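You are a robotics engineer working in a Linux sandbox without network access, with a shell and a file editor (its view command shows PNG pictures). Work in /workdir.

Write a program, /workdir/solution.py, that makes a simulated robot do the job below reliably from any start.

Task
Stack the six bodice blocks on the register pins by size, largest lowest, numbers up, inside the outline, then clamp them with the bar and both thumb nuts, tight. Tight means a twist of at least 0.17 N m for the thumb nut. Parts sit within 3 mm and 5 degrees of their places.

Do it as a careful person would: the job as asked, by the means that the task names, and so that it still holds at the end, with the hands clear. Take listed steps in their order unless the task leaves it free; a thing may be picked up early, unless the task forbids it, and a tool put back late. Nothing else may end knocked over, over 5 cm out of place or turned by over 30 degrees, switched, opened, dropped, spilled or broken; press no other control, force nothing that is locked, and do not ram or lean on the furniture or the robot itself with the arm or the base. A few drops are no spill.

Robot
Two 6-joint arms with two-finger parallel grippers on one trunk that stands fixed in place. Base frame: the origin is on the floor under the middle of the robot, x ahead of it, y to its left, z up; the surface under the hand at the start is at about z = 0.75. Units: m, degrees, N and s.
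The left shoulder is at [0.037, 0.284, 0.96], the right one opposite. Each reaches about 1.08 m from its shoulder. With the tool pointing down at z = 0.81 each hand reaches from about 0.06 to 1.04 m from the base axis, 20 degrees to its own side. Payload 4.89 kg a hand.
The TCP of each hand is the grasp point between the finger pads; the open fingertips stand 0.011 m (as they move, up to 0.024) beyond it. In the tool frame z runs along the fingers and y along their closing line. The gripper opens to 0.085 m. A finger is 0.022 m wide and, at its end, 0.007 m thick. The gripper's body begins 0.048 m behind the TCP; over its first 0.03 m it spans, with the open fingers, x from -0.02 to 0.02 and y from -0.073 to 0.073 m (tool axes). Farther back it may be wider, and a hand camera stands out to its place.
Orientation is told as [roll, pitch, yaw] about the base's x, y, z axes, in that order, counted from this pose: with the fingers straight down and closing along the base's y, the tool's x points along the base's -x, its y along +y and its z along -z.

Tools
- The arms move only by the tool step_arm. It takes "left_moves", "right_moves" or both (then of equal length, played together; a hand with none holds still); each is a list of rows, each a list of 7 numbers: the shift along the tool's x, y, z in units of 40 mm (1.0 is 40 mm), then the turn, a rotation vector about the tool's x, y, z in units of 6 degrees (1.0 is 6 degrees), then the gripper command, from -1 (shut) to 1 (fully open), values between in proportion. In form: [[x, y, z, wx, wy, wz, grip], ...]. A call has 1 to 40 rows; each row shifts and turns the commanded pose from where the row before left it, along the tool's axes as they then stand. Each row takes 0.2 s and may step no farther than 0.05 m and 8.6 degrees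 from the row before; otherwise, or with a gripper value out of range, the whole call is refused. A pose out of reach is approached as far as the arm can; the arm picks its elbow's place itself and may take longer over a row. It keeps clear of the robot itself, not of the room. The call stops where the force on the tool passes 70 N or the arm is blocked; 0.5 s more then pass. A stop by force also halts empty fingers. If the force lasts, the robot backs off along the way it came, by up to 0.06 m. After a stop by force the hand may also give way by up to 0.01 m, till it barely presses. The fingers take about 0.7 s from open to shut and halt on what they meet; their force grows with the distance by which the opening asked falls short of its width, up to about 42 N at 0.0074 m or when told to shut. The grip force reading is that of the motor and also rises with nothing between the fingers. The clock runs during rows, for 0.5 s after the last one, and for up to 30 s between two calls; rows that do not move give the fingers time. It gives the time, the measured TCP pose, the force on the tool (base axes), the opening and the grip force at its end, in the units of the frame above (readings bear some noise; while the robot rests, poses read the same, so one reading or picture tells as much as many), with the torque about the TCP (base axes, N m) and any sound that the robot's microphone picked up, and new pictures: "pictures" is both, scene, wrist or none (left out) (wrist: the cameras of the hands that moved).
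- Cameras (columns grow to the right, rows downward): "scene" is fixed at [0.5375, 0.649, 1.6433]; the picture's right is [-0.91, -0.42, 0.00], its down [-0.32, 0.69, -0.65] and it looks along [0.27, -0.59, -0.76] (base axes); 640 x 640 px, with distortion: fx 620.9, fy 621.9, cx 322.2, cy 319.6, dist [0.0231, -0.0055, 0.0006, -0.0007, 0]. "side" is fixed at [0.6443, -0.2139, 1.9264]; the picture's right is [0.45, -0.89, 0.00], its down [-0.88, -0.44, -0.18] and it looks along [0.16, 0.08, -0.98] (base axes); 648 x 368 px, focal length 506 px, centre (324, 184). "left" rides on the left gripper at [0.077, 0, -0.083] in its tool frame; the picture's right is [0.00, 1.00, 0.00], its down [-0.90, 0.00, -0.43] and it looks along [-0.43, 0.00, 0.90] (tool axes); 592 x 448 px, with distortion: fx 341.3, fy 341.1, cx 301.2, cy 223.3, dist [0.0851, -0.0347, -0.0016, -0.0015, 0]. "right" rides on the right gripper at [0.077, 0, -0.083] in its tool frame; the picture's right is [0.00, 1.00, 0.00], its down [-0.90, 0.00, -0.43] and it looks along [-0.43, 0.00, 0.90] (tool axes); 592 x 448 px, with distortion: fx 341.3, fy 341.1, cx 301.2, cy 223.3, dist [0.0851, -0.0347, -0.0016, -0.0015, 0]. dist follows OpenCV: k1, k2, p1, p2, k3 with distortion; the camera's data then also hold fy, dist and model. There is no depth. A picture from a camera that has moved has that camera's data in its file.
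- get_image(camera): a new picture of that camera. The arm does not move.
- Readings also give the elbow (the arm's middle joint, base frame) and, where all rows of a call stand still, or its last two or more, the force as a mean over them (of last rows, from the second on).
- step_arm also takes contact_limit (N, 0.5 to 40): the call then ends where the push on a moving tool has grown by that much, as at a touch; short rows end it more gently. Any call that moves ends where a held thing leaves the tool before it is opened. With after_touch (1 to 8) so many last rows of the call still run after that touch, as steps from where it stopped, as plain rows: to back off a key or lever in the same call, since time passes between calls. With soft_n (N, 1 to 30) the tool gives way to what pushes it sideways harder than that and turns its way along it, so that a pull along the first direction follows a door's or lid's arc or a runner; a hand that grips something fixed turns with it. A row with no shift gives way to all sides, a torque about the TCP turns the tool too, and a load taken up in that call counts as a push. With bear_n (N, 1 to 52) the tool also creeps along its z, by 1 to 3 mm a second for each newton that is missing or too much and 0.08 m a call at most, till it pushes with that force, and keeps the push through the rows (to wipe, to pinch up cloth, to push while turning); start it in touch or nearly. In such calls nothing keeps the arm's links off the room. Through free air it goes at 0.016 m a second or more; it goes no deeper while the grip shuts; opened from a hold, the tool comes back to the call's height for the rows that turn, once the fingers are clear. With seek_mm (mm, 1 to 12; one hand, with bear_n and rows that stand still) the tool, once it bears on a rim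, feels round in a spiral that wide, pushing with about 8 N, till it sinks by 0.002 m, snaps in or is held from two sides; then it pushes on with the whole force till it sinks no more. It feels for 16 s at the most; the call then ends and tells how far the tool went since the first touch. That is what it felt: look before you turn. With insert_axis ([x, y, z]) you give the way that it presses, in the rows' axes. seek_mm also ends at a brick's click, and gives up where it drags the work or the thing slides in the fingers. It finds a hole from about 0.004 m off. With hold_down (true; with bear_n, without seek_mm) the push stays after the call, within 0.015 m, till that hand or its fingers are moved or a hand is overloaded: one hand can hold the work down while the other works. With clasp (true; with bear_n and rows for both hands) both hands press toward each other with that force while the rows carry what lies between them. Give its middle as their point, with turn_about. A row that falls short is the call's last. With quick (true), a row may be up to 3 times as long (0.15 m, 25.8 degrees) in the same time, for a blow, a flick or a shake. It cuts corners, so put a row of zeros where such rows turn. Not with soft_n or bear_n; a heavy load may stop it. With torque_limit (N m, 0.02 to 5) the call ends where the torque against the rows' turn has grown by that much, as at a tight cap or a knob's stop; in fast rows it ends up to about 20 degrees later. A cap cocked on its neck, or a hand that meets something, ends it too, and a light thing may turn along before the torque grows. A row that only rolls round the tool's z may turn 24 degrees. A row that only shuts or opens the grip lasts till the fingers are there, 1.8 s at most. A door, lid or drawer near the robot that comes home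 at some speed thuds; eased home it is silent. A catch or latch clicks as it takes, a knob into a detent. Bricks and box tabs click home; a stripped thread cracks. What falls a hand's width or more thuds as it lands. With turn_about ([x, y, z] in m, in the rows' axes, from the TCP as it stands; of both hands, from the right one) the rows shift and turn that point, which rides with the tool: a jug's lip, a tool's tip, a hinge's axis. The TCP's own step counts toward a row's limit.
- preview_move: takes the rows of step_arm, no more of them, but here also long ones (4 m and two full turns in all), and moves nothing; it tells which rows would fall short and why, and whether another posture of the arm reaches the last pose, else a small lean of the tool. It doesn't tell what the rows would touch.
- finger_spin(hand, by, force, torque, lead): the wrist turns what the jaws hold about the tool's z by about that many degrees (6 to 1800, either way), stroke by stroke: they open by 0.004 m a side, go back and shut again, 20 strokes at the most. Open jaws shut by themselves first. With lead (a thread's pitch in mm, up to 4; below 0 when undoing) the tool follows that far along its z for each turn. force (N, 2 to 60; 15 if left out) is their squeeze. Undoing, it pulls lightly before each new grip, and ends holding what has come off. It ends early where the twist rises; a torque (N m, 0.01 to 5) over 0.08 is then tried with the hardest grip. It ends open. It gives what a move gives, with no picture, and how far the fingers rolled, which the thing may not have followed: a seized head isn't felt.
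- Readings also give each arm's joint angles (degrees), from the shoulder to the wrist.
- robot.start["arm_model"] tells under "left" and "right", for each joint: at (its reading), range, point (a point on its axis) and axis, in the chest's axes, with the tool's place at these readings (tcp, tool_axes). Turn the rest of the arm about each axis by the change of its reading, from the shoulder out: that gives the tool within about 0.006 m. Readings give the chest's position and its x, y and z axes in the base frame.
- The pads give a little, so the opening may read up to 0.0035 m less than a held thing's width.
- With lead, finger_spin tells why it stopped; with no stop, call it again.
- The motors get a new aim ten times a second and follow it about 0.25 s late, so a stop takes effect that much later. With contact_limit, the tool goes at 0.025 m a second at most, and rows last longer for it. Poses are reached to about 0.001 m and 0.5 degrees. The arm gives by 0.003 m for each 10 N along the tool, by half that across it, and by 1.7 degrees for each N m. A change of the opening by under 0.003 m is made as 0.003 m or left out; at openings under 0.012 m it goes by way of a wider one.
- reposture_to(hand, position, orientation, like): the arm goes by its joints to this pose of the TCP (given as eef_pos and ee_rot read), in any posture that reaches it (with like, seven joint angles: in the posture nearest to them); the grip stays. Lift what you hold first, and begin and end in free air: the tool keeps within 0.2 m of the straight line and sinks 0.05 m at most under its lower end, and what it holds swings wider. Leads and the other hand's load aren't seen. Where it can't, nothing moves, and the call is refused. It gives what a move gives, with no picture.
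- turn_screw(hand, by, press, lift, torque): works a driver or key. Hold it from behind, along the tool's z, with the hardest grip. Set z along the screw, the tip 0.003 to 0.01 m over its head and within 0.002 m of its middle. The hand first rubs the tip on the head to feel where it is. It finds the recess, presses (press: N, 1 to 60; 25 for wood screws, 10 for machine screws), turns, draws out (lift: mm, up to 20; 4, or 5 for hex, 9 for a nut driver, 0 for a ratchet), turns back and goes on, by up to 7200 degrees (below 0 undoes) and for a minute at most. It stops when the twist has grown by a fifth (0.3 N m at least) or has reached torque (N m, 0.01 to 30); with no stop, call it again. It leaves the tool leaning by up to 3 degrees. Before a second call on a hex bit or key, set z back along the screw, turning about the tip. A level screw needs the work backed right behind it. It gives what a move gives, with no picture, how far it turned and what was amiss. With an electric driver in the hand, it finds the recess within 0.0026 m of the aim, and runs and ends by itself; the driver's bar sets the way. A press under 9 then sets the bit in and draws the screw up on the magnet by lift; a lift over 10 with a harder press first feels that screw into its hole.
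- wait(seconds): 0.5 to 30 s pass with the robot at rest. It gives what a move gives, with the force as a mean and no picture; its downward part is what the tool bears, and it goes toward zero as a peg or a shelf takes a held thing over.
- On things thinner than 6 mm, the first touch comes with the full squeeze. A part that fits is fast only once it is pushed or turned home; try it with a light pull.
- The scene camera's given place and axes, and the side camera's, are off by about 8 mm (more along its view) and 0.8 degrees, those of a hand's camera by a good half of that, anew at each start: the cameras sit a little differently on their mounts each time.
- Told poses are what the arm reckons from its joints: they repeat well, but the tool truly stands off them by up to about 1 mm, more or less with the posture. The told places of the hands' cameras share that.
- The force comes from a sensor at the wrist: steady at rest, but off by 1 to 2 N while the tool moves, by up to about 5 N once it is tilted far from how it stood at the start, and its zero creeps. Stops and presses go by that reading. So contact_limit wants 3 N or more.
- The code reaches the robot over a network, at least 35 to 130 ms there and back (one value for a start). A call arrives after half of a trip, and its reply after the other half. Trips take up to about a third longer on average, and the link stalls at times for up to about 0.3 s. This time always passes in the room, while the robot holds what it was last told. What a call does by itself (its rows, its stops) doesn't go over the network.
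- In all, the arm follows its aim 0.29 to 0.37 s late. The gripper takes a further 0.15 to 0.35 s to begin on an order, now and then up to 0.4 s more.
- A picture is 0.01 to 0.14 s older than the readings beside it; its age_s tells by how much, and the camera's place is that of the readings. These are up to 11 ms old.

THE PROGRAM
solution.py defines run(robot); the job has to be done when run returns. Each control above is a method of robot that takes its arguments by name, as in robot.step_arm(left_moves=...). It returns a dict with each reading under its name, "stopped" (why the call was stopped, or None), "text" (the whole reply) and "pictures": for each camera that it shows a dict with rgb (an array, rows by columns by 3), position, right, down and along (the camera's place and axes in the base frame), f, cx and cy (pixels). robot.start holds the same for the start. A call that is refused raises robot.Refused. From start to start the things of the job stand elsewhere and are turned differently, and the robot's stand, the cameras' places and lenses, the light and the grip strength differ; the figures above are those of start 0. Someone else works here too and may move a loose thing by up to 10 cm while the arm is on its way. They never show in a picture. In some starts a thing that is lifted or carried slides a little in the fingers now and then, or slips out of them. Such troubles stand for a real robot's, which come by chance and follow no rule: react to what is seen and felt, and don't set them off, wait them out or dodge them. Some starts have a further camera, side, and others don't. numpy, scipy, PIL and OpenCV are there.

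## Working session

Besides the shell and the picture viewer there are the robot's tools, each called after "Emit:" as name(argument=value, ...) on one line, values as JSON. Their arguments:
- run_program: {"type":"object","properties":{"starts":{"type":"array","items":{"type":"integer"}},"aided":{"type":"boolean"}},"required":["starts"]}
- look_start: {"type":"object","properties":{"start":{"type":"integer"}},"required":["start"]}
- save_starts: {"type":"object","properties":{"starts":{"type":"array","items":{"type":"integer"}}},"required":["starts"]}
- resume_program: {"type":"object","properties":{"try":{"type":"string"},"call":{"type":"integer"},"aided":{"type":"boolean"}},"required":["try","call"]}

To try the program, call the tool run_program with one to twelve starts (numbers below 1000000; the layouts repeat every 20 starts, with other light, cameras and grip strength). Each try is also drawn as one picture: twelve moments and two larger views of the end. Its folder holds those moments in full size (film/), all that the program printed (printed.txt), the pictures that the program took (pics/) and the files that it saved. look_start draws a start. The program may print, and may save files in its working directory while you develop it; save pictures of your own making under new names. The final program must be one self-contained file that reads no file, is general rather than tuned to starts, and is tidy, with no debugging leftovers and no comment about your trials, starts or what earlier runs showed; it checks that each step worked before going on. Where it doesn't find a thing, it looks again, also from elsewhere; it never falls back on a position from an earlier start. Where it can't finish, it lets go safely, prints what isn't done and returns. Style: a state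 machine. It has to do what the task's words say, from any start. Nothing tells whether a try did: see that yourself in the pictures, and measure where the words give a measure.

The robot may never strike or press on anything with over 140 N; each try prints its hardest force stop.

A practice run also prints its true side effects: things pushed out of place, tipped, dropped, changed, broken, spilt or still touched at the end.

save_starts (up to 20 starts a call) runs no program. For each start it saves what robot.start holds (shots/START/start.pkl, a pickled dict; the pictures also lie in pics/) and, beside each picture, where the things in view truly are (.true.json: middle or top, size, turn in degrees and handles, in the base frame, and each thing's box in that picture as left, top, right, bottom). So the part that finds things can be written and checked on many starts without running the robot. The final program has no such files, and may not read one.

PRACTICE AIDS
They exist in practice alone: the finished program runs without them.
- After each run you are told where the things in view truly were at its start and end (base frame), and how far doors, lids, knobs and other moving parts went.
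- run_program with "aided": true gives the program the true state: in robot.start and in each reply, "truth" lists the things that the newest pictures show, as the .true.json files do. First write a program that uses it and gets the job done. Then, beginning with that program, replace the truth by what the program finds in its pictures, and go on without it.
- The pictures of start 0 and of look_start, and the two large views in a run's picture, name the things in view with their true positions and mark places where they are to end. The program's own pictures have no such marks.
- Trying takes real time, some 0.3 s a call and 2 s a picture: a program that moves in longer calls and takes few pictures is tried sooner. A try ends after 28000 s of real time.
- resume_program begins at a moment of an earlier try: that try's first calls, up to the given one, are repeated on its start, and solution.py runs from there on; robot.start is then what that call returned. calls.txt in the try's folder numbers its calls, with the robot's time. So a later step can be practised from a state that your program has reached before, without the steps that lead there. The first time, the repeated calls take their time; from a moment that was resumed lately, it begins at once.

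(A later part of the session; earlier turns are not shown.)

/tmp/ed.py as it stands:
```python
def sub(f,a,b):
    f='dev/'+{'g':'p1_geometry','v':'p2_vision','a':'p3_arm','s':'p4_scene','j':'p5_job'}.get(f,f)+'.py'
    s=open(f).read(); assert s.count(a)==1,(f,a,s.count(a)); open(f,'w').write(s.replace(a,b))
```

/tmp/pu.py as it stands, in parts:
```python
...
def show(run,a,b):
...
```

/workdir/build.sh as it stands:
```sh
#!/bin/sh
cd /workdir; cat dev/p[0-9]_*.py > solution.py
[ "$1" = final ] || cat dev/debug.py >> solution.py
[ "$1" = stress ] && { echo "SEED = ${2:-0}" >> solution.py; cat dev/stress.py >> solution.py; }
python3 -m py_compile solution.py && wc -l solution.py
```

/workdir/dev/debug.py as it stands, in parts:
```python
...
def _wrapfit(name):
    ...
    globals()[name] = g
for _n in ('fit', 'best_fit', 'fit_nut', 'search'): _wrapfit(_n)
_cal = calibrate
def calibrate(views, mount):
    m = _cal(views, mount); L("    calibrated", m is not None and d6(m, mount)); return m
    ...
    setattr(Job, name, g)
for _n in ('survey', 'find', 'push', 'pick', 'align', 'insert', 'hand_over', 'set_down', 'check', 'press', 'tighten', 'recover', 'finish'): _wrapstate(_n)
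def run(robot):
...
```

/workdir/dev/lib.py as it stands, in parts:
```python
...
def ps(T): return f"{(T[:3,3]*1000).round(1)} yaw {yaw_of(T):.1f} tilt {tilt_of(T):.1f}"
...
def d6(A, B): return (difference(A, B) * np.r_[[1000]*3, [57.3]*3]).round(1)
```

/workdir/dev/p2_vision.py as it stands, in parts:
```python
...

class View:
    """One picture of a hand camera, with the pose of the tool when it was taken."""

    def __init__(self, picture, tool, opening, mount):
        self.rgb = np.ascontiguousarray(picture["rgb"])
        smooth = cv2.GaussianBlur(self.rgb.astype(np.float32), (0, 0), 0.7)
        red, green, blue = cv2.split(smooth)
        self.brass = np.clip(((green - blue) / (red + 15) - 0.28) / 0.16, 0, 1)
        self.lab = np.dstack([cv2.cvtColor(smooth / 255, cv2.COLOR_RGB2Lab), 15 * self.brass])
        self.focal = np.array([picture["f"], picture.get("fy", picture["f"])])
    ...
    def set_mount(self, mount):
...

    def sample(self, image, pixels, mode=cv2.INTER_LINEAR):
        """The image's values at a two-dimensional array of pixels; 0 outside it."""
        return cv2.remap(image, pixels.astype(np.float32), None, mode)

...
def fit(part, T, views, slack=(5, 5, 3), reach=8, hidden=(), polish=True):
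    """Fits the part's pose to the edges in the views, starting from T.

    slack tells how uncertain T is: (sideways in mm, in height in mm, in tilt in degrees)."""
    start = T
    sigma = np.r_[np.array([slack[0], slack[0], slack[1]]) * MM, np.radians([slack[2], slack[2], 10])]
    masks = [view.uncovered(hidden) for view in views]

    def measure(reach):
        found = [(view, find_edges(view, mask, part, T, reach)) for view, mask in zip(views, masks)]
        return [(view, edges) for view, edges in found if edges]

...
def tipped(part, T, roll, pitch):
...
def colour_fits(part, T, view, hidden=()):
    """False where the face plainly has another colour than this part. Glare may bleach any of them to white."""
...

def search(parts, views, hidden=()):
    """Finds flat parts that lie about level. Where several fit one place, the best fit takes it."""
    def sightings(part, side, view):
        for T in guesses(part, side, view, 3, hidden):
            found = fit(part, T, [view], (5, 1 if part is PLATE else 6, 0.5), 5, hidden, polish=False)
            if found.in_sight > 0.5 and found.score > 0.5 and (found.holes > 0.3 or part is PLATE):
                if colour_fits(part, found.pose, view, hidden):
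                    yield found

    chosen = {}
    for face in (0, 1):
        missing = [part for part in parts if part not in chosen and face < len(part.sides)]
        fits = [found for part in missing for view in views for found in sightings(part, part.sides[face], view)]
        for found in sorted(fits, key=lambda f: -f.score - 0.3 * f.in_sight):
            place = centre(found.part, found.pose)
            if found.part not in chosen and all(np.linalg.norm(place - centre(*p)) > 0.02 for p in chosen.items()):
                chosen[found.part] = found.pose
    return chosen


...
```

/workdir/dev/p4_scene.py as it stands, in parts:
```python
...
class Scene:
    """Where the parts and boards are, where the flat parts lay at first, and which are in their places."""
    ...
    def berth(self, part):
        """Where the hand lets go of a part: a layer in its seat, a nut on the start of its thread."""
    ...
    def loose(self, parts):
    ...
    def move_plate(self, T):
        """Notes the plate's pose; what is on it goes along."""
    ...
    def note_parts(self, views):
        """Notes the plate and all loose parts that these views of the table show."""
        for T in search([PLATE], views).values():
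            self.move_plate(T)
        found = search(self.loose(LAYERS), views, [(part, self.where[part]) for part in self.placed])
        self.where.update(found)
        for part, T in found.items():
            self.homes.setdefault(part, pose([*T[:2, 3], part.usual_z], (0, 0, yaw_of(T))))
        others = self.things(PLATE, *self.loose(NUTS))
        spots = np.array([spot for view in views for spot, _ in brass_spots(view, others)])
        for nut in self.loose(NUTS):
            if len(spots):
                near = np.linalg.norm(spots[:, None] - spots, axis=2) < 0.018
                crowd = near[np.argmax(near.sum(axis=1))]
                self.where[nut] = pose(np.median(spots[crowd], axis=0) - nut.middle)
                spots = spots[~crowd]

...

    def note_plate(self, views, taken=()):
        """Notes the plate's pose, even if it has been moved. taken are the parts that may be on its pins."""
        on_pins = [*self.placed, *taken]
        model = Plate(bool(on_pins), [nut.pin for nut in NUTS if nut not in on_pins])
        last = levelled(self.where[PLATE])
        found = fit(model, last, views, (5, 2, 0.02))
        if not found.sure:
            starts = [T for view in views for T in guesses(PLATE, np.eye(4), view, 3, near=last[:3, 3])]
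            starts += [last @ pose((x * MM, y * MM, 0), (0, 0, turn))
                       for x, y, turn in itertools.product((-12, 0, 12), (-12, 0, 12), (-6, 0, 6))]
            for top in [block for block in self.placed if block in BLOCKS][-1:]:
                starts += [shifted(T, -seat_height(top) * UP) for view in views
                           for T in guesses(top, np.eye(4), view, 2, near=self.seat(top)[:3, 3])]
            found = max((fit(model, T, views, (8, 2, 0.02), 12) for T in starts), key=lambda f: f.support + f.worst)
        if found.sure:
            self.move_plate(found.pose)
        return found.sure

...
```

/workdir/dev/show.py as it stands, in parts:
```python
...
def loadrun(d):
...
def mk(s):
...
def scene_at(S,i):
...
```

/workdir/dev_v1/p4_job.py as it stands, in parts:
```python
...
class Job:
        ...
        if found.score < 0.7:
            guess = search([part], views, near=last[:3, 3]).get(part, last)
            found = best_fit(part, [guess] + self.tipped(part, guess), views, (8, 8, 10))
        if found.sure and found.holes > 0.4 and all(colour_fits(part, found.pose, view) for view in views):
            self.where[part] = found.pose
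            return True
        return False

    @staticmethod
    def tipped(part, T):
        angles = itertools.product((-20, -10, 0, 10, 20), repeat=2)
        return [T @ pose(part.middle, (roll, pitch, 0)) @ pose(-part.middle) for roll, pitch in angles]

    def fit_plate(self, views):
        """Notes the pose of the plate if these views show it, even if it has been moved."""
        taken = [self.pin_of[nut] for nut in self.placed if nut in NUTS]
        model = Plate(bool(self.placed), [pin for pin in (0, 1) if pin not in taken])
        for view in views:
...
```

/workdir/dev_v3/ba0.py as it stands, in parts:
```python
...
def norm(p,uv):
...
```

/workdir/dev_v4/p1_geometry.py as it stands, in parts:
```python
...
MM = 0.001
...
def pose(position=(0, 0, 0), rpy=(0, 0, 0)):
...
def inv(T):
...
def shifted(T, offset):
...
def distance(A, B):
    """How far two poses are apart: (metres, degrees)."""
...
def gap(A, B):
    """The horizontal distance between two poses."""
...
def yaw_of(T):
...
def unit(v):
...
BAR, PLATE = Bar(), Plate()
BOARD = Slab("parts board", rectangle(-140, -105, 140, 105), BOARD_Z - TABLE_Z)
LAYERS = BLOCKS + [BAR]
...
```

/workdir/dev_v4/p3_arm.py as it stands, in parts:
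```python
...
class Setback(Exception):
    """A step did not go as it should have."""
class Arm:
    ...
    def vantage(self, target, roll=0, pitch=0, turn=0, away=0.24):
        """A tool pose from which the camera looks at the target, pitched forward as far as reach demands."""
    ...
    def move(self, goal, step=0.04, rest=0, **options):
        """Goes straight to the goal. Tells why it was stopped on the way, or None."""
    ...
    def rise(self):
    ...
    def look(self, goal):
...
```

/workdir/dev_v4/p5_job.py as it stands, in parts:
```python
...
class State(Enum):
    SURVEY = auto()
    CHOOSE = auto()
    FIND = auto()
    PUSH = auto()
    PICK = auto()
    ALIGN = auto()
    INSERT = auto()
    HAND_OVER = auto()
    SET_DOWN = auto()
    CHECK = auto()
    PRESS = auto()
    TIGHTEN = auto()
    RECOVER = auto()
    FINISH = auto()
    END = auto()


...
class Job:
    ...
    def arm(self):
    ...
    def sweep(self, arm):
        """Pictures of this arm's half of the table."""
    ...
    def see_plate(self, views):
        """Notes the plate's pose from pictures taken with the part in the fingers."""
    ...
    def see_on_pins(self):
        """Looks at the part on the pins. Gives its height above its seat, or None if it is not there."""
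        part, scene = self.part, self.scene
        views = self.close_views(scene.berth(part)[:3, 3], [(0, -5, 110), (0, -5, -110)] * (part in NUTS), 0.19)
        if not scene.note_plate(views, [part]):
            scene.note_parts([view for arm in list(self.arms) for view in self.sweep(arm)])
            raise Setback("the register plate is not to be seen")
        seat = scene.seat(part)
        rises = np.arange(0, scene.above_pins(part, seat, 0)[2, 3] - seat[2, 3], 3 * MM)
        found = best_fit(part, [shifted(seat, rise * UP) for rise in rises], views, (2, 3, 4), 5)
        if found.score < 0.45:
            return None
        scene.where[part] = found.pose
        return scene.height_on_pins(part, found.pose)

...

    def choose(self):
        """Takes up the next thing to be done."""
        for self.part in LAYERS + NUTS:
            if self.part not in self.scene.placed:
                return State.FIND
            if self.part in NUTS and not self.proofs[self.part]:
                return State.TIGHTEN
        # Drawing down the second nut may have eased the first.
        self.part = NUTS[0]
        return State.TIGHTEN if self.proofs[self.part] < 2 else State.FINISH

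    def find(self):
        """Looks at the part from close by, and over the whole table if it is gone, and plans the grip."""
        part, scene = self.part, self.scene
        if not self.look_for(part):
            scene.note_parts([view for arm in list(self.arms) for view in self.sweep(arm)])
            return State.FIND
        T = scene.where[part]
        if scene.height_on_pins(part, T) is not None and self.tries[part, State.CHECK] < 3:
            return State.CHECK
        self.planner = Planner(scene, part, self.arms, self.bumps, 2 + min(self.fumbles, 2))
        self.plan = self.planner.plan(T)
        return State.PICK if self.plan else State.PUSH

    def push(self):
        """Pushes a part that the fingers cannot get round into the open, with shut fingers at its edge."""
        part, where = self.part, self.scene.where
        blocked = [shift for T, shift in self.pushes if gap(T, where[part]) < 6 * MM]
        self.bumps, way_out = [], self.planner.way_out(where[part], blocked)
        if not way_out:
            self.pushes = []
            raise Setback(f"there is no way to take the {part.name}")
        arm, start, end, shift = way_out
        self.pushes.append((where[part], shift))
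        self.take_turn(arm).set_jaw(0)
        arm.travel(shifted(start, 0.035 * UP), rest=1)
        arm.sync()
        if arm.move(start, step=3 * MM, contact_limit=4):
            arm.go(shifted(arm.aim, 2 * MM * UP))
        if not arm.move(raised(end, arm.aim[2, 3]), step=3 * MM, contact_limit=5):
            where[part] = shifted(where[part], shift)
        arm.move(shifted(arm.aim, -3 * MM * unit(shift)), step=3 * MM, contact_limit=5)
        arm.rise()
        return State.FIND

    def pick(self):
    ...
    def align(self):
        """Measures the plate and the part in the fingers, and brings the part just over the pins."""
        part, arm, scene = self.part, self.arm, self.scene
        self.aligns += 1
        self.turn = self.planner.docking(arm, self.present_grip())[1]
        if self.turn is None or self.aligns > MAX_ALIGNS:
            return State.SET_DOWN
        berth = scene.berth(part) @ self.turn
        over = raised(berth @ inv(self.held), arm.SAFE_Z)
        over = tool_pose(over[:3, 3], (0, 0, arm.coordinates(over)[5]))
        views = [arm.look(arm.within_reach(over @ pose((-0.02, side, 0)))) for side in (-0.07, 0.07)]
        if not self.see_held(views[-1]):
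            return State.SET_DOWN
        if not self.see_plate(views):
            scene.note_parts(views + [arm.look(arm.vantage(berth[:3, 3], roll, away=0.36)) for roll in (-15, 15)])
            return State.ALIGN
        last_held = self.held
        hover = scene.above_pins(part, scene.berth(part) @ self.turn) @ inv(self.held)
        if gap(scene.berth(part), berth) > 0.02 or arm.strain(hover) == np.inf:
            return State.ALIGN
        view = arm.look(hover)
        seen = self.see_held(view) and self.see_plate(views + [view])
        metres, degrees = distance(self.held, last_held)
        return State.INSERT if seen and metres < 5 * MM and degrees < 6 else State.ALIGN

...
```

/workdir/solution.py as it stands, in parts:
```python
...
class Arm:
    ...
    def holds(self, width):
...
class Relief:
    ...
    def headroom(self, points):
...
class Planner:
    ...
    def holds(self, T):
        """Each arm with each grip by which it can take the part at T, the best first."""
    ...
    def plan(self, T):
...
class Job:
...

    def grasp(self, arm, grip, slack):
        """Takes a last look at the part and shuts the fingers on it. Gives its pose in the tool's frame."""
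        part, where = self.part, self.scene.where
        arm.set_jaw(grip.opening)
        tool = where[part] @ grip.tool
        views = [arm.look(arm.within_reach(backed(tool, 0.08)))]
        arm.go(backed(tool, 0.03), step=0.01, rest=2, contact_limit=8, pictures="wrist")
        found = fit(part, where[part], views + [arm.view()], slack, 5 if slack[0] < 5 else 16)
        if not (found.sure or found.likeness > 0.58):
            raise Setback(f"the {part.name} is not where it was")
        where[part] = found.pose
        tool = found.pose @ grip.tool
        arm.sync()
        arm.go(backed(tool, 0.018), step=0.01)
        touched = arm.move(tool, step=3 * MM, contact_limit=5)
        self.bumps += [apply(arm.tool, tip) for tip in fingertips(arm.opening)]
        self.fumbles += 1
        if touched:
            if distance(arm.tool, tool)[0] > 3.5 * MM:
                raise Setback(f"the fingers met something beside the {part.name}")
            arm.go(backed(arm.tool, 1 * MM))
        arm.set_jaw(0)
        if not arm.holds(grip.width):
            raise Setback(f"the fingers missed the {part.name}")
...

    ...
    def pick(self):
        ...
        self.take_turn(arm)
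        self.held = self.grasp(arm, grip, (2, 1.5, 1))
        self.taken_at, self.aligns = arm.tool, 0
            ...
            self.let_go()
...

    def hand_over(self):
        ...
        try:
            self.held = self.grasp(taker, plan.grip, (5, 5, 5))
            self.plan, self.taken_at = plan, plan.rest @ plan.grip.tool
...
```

```bash
cd /workdir && cat > /tmp/e2.py <<'EOF'
exec(open('/tmp/ed.py').read())
sub('s','''        for T in search([PLATE], views).values():
            self.move_plate(T)
        found = search(self.loose(LAYERS), views, [(part, self.where[part]) for part in self.placed])
        self.where.update(found)
        for part, T in found.items():
            self.homes.setdefault(part, pose([*T[:2, 3], part.usual_z], (0, 0, yaw_of(T))))
''','''        for T in search([PLATE], views, self.where).values():
            self.move_plate(T)
        stacked = [(part, self.where[part]) for part in self.placed]
        for part, T in search(self.loose(LAYERS), views, self.where, stacked).items():
            self.where[part] = T
            self.homes.setdefault(part, pose([*T[:2, 3], part.usual_z], (0, 0, yaw_of(T))))
''')
sub('v','''def search(parts, views, hidden=()):
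    """Finds flat parts that lie about level. Where several fit one place, the best fit takes it."""
''','''def search(parts, views, last_seen, hidden=()):
    """Finds flat parts that lie about level, within STRAY of the poses at which they were last seen.
    Where several fit one place, the best fit takes it."""
''')
sub('v','''                if colour_fits(part, found.pose, view, hidden):
                    yield found
''','''                if gap(T, last_seen.get(part, T)) < STRAY and colour_fits(part, found.pose, view, hidden):
                    yield found
''')
sub('v','''class View:
''','''STRAY = 0.25    # how far a part may get from where it was, if it is moved or falls


class View:
''')
sub('s','''    def note_plate(self, views, taken=()):''','''    def follow_boards(self, views):
        """Notes where the boards, and with them the battens, have got to."""
        for i, last in enumerate(self.boards):
            fits = [fit(BOARD, last @ pose((x * MM, y * MM, 0)), views, (15, 0.05, 0.01), 16, polish=False)
                    for x, y in itertools.product((0, -18, 18), repeat=2)]
            found = max(fits, key=lambda f: f.support)
            if found.support > 0.3:
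                self.boards[i] = found.pose
                self.homes.update({part: found.pose @ inv(last) @ home
                                   for part, home in self.homes.items() if gap(home, last) < 0.16})

    def note_plate(self, views, taken=()):''')
sub('j','''    SURVEY = auto()
''','''    SURVEY = auto()
    RESURVEY = auto()
''')
sub('j','''            scene.note_parts([view for arm in list(self.arms) for view in self.sweep(arm)])
            raise Setback("the register plate is not to be seen")
''','''            self.resurvey()
            raise Setback("the register plate is not to be seen")
''')
sub('j','''    def choose(self):
''','''    def resurvey(self):
        """Looks over the whole table for what is gone or may have been shifted."""
        views = [view for arm in list(self.arms) for view in self.sweep(arm)]
        self.scene.note_parts(views)
        self.scene.follow_boards(views)
        return State.FIND

    def choose(self):
''')
sub('j','''        """Looks at the part from close by, and over the whole table if it is gone, and plans the grip."""''','''        """Looks at the part from close by and plans the grip."""''')
sub('j','''            scene.note_parts([view for arm in list(self.arms) for view in self.sweep(arm)])
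            return State.FIND
''','''            return State.RESURVEY
''')
sub('j','''        arm.move(shifted(arm.aim, -3 * MM * unit(shift)), step=3 * MM, contact_limit=5)
        arm.rise()
        return State.FIND
''','''        arm.move(shifted(arm.aim, -3 * MM * unit(shift)), step=3 * MM, contact_limit=5)
        arm.rise()
        return State.RESURVEY
''')
sub('j','''            scene.note_parts(views + [arm.look(arm.vantage(berth[:3, 3], roll, away=0.36)) for roll in (-15, 15)])
            return State.ALIGN
''','''            views = [arm.look(arm.vantage(berth[:3, 3] + (0, side, 0), away=0.32)) for side in (-0.12, 0.12)]
            if not self.see_plate(views):
                scene.note_parts(views)
            return State.ALIGN
''')
sub('debug',"""('survey', 'find',""","""('survey', 'resurvey', 'find',""")
sub('debug',"""_cal = calibrate
""","""_rec = Scene.recognise
def recognise(self, part, last, views):
    DEPTH[0] += 1
    try: T, ok = _rec(self, part, last, views)
    finally: DEPTH[0] -= 1
    f = T is not None and _fit0(part, T, views, (0.2, 0.2, 0.2), 2)
    L(f"    best_fit {part.name} {[v.n for v in views]} " + (f"sup {f.support:.2f} like {f.likeness:.2f} {ok} {ps(T)} d {d6(T, last)}" if f else 'none')); return T, ok
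Scene.recognise = recognise
_fb = Scene.follow_boards
def follow_boards(self, views):
    old = list(self.boards); _fb(self, views); L('    boards', *[d6(a, b) for a, b in zip(self.boards, old)])
Scene.follow_boards = follow_boards
_cal = calibrate
""")
sub('debug',"""for _n in ('fit', 'best_fit', 'fit_nut', 'search'): _wrapfit(_n)""","""_fit0 = fit
for _n in ('fit', 'best_fit', 'fit_nut', 'search'): _wrapfit(_n)""")
EOF
python3 /tmp/e2.py && cat > dev/t_board.py <<'EOF'
import sys; sys.argv=sys.argv[:1]; exec(open('dev/show.py').read())
rng=np.random.default_rng(1)
for run in sorted(glob.glob('runs/025*'))+sorted(glob.glob('runs/036*')):
    S=loadrun(run); i=next(k for k,s in enumerate(S) if s['tag']=='find'); sc=scene_at(S,i)
    mounts={}
    for s in S:
        if s['tag']!='survey': mounts.setdefault(s['side'],s['mount'])
    if len(mounts)<2: continue
    V=[]
    for k in list(range(6))+list(range(13,19)):
        v=mk(S[k]); v.set_mount(mounts[S[k]['side']]); V.append(v)
    B0=list(sc.boards); H0=dict(sc.homes)
    for k in range(len(B0)):
        a=rng.uniform(0,7); sc.boards[k]=B0[k]@pose((0.022*np.cos(a),0.022*np.sin(a),0),(0,0,rng.uniform(-6,6)))
    t=time.time(); sc.follow_boards(V)
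    print(run,[np.round(distance(a,b)*np.array([1000,1]),1) for a,b in zip(sc.boards,B0)],'%.1fs'%(time.time()-t),[[round(gap(h,b),2) for h in H0.values()] for b in B0],flush=True)
EOF
python3 dev/t_board.py
```

```text
runs/025_start124 [array([0.1, 0. ]), array([0.2, 0. ])] 1.8s [[np.float64(0.55), np.float64(0.37), np.float64(0.46), np.float64(0.08), np.float64(0.02), np.float64(0.1), np.float64(0.08)], [np.float64(0.09), np.float64(0.1), np.float64(0.02), np.float64(0.4), np.float64(0.49), np.float64(0.58), np.float64(0.42)]]
runs/025_start130 [array([0.2, 0. ]), array([0.1, 0. ])] 1.6s [[np.float64(0.37), np.float64(0.55), np.float64(0.46), np.float64(0.09), np.float64(0.02), np.float64(0.08), np.float64(0.1)], [np.float64(0.1), np.float64(0.09), np.float64(0.02), np.float64(0.42), np.float64(0.48), np.float64(0.39), np.float64(0.57)]]
runs/025_start141 [array([0.1, 0. ]), array([0.1, 0. ])] 1.7s [[np.float64(0.56), np.float64(0.37), np.float64(0.46), np.float64(0.09), np.float64(0.08), np.float64(0.02), np.float64(0.1)], [np.float64(0.09), np.float64(0.1), np.float64(0.02), np.float64(0.43), np.float64(0.4), np.float64(0.49), np.float64(0.58)]]
runs/025_start143 [array([0.1, 0. ]), array([0.1, 0. ])] 1.5s [[np.float64(0.36), np.float64(0.02), np.float64(0.1), np.float64(0.08), np.float64(0.55), np.float64(0.08), np.float64(0.45)], [np.float64(0.1), np.float64(0.47), np.float64(0.56), np.float64(0.38), np.float64(0.09), np.float64(0.43), np.float64(0.02)]]
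runs/025_start146 [array([0.1, 0. ]), array([0.1, 0. ])] 1.6s [[np.float64(0.02), np.float64(0.08), np.float64(0.08), np.float64(0.38), np.float64(0.47), np.float64(0.56), np.float64(0.1)], [np.float64(0.49), np.float64(0.4), np.float64(0.43), np.float64(0.1), np.float64(0.02), np.float64(0.09), np.float64(0.58)]]
runs/025_start151 [array([0.1, 0. ]), array([0.1, 0. ])] 1.5s [[np.float64(0.02), np.float64(0.1), np.float64(0.09), np.float64(0.39), np.float64(0.49), np.float64(0.57), np.float64(0.44)], [np.float64(0.46), np.float64(0.37), np.float64(0.56), np.float64(0.08), np.float64(0.02), np.float64(0.1), np.float64(0.09)]]
runs/025_start152 [array([0.1, 0. ]), array([0.1, 0. ])] 1.6s [[np.float64(0.36), np.float64(0.55), np.float64(0.45), np.float64(0.1), np.float64(0.08), np.float64(0.02), np.float64(0.08)], [np.float64(0.1), np.float64(0.09), np.float64(0.02), np.float64(0.57), np.float64(0.38), np.float64(0.47), np.float64(0.43)]]
runs/025_start153 [array([0.1, 0. ]), array([0.1, 0. ])] 1.8s [[np.float64(0.02), np.float64(0.08), np.float64(0.55), np.float64(0.37), np.float64(0.1), np.float64(0.09), np.float64(0.46)], [np.float64(0.48), np.float64(0.39), np.float64(0.09), np.float64(0.1), np.float64(0.57), np.float64(0.43), np.float64(0.02)]]
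runs/025_start154 [array([0.1, 0. ]), array([0.1, 0. ])] 2.1s [[np.float64(0.02), np.float64(0.08), np.float64(0.38), np.float64(0.48), np.float64(0.57), np.float64(0.1), np.float64(0.08)], [np.float64(0.5), np.float64(0.41), np.float64(0.1), np.float64(0.02), np.float64(0.09), np.float64(0.59), np.float64(0.45)]]
runs/025_start155 [array([0.1, 0. ]), array([0.1, 0. ])] 2.2s [[np.float64(0.02), np.float64(0.36), np.float64(0.08), np.float64(0.45), np.float64(0.55), np.float64(0.09), np.float64(0.1)], [np.float64(0.47), np.float64(0.1), np.float64(0.38), np.float64(0.02), np.float64(0.09), np.float64(0.43), np.float64(0.56)]]
runs/025_start157 [array([0., 0.]), array([0.1, 0. ])] 1.9s [[np.float64(0.38), np.float64(0.56), np.float64(0.09), np.float64(0.08), np.float64(0.47), np.float64(0.02), np.float64(0.1)], [np.float64(0.1), np.float64(0.09), np.float64(0.44), np.float64(0.4), np.float64(0.02), np.float64(0.49), np.float64(0.58)]]
runs/025_start159 [array([0.1, 0. ]), array([0.1, 0. ])] 2.0s [[np.float64(0.37), np.float64(0.56), np.float64(0.47), np.float64(0.08), np.float64(0.02), np.float64(0.09), np.float64(0.1)], [np.float64(0.1), np.float64(0.09), np.float64(0.02), np.float64(0.4), np.float64(0.49), np.float64(0.44), np.float64(0.58)]]
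runs/036_start304 [array([0., 0.]), array([0.2, 0. ])] 2.1s [[np.float64(0.46), np.float64(0.37), np.float64(0.55), np.float64(0.02), np.float64(0.09), np.float64(0.1), np.float64(0.09)], [np.float64(0.02), np.float64(0.1), np.float64(0.09), np.float64(0.48), np.float64(0.4), np.float64(0.57), np.float64(0.42)]]
runs/036_start308 [array([0.1, 0. ]), array([0., 0.])] 2.1s [[np.float64(0.49), np.float64(0.02), np.float64(0.1), np.float64(0.4), np.float64(0.59), np.float64(0.09), np.float64(0.44)], [np.float64(0.02), np.float64(0.47), np.float64(0.38), np.float64(0.08), np.float64(0.1), np.float64(0.57), np.float64(0.08)]]
runs/036_start310 [array([0.1, 0. ]), array([0.2, 0. ])] 2.0s [[np.float64(0.08), np.float64(0.09), np.float64(0.55), np.float64(0.37), np.float64(0.02), np.float64(0.46), np.float64(0.1)], [np.float64(0.39), np.float64(0.42), np.float64(0.09), np.float64(0.1), np.float64(0.48), np.float64(0.02), np.float64(0.57)]]
runs/036_start311 [array([0.1, 0. ]), array([0.1, 0. ])] 2.0s [[np.float64(0.08), np.float64(0.37), np.float64(0.02), np.float64(0.08), np.float64(0.1), np.float64(0.46), np.float64(0.56)], [np.float64(0.39), np.float64(0.1), np.float64(0.48), np.float64(0.44), np.float64(0.57), np.float64(0.02), np.float64(0.09)]]
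runs/036_start312 [array([0.1, 0. ]), array([0.1, 0. ])] 2.0s [[np.float64(0.36), np.float64(0.02), np.float64(0.1), np.float64(0.55), np.float64(0.08), np.float64(0.45), np.float64(0.08)], [np.float64(0.1), np.float64(0.47), np.float64(0.57), np.float64(0.09), np.float64(0.38), np.float64(0.02), np.float64(0.43)]]
runs/036_start313 [array([0.1, 0. ]), array([0.1, 0. ])] 2.3s [[np.float64(0.36), np.float64(0.55), np.float64(0.02), np.float64(0.46), np.float64(0.08), np.float64(0.1), np.float64(0.09)], [np.float64(0.1), np.float64(0.09), np.float64(0.48), np.float64(0.02), np.float64(0.39), np.float64(0.57), np.float64(0.43)]]
```

```bash
cd /workdir && ./build.sh final && awk 'length>120{print FILENAME": "FNR": "length": "$0}' dev/p*.py; python3 - <<'EOF'
import ast,re,collections
src=open('solution.py').read(); t=ast.parse(src)
defs=[]
for n in ast.walk(t):
    if isinstance(n,(ast.FunctionDef,ast.ClassDef)): defs.append(n.name)
    if isinstance(n,ast.Assign):
        for x in n.targets:
            for y in ast.walk(x):
                if isinstance(y,ast.Name): defs.append(y.id)
                if isinstance(y,ast.Attribute): defs.append(y.attr)
    if isinstance(n,(ast.Import,ast.ImportFrom)): defs+= [a.asname or a.name for a in n.names]
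used=collections.Counter()
for n in ast.walk(t):
    if isinstance(n,ast.Name) and isinstance(n.ctx,ast.Load): used[n.id]+=1
    if isinstance(n,ast.Attribute) and isinstance(n.ctx,ast.Load): used[n.attr]+=1
print(sorted({d for d in defs if not used[d]}))
# unused locals and args per function
for f in ast.walk(t):
    if isinstance(f,ast.FunctionDef):
        st={n.id for n in ast.walk(f) if isinstance(n,ast.Name) and isinstance(n.ctx,ast.Store)}|{a.arg for a in f.args.args}
        ld={n.id for n in ast.walk(f) if isinstance(n,ast.Name) and isinstance(n.ctx,ast.Load)}
        u={x for x in st-ld if not x.startswith('_')}
        if u: print(f.name,u)
EOF
```

```text
1829 solution.py
dev/p2_vision.py: 223: 123:     tips = list(itertools.product((-12, 0, 12), (-90, -45, -20, 20, 45, 90) if part is BAR else (-35, -18, -7, 7, 18, 35)))
dev/p4_scene.py: 366: 121:             hemmed_in = np.sum(self.relief.headroom(around + shift) < 0) + 100 * (not any(self.holds(shifted(T, shift))))
['_', 'align', 'check', 'choose', 'find', 'finish', 'hand_over', 'pick', 'press', 'recover', 'survey', 'tighten']
sample {'self'}
```

```bash
cd /workdir && cat > /tmp/e3.py <<'EOF'
exec(open('/tmp/ed.py').read())
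sub('v','''    tips = list(itertools.product((-12, 0, 12), (-90, -45, -20, 20, 45, 90) if part is BAR else (-35, -18, -7, 7, 18, 35)))
    for _ in range(3):
        starts = [tipped(part, found.pose, *tip) for tip in tips]
''','''    pitches = (-90, -45, -20, 20, 45, 90) if part is BAR else (-35, -18, -7, 7, 18, 35)
    for _ in range(3):
        starts = [tipped(part, found.pose, roll, pitch) for roll in (-12, 0, 12) for pitch in pitches]
''')
sub('s','''            hemmed_in = np.sum(self.relief.headroom(around + shift) < 0) + 100 * (not any(self.holds(shifted(T, shift))))
            return 10 * max(in_way) + hemmed_in + np.linalg.norm(shift) / MM
''','''            hemmed_in = np.sum(self.relief.headroom(around + shift) < 0)
            no_hold = not any(self.holds(shifted(T, shift)))
            return 10 * max(in_way) + hemmed_in + 100 * no_hold + np.linalg.norm(shift) / MM
''')
sub('j','''    def grasp(self, arm, grip, slack):''','''    def grasp(self, arm, grip, slack, reach):''')
sub('j','''slack, 5 if slack[0] < 5 else 16)''','''slack, reach)''')
sub('j','''self.grasp(arm, grip, (2, 1.5, 1))''','''self.grasp(arm, grip, (2, 1.5, 1), 5)''')
sub('j','''self.grasp(taker, plan.grip, (5, 5, 5))''','''self.grasp(taker, plan.grip, (5, 5, 5), 16)''')
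sub('v','''    def sample(self, image, pixels, mode=cv2.INTER_LINEAR):''','''    @staticmethod
    def sample(image, pixels, mode=cv2.INTER_LINEAR):''')
sub('v','''    slack tells how uncertain T is: (sideways in mm, in height in mm, in tilt in degrees)."""''','''    slack tells how uncertain T is: (sideways in mm, in height in mm, in tilt in degrees). reach tells how
    many pixels from T's edges the search for them begins."""''')
EOF
python3 /tmp/e3.py; tail -c 100 dev/p1_geometry.py | cat -A | tail -3; head -12 dev/p2_vision.py; cp -r dev dev_v5; ./build.sh; sed -n '/^def faces/,/^class View/p' solution.py
```

```text
return [top, *np.stack([top, np.roll(top, 1, axis=0), np.roll(bottom, 1, axis=0), bottom], axis=1)]$

# ---------------------------------------------------------------------------------------------
# Seeing
# ---------------------------------------------------------------------------------------------

STRAY = 0.25    # how far a part may get from where it was, if it is moved or falls


class View:
    """One picture of a hand camera, with the pose of the tool when it was taken."""

    def __init__(self, picture, tool, opening, mount):
1924 solution.py
def faces(part, T):
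    """The polygons of a part's top and walls, which together cover it from any side."""
    top, bottom = corners(part, T)
    return [top, *np.stack([top, np.roll(top, 1, axis=0), np.roll(bottom, 1, axis=0), bottom], axis=1)]

# ---------------------------------------------------------------------------------------------
# Seeing
# ---------------------------------------------------------------------------------------------

STRAY = 0.25    # how far a part may get from where it was, if it is moved or falls


class View:
```

```bash
cd /workdir && sed -i '1i\\' dev/p2_vision.py && ./build.sh && head -4 dev/p2_vision.py | cat -A | cut -c1-30; df -h /workdir | tail -1
```

```text
1925 solution.py
$
$
# ----------------------------
# Seeing$
/dev/vda        252G  3.6G   78G   5% /
```

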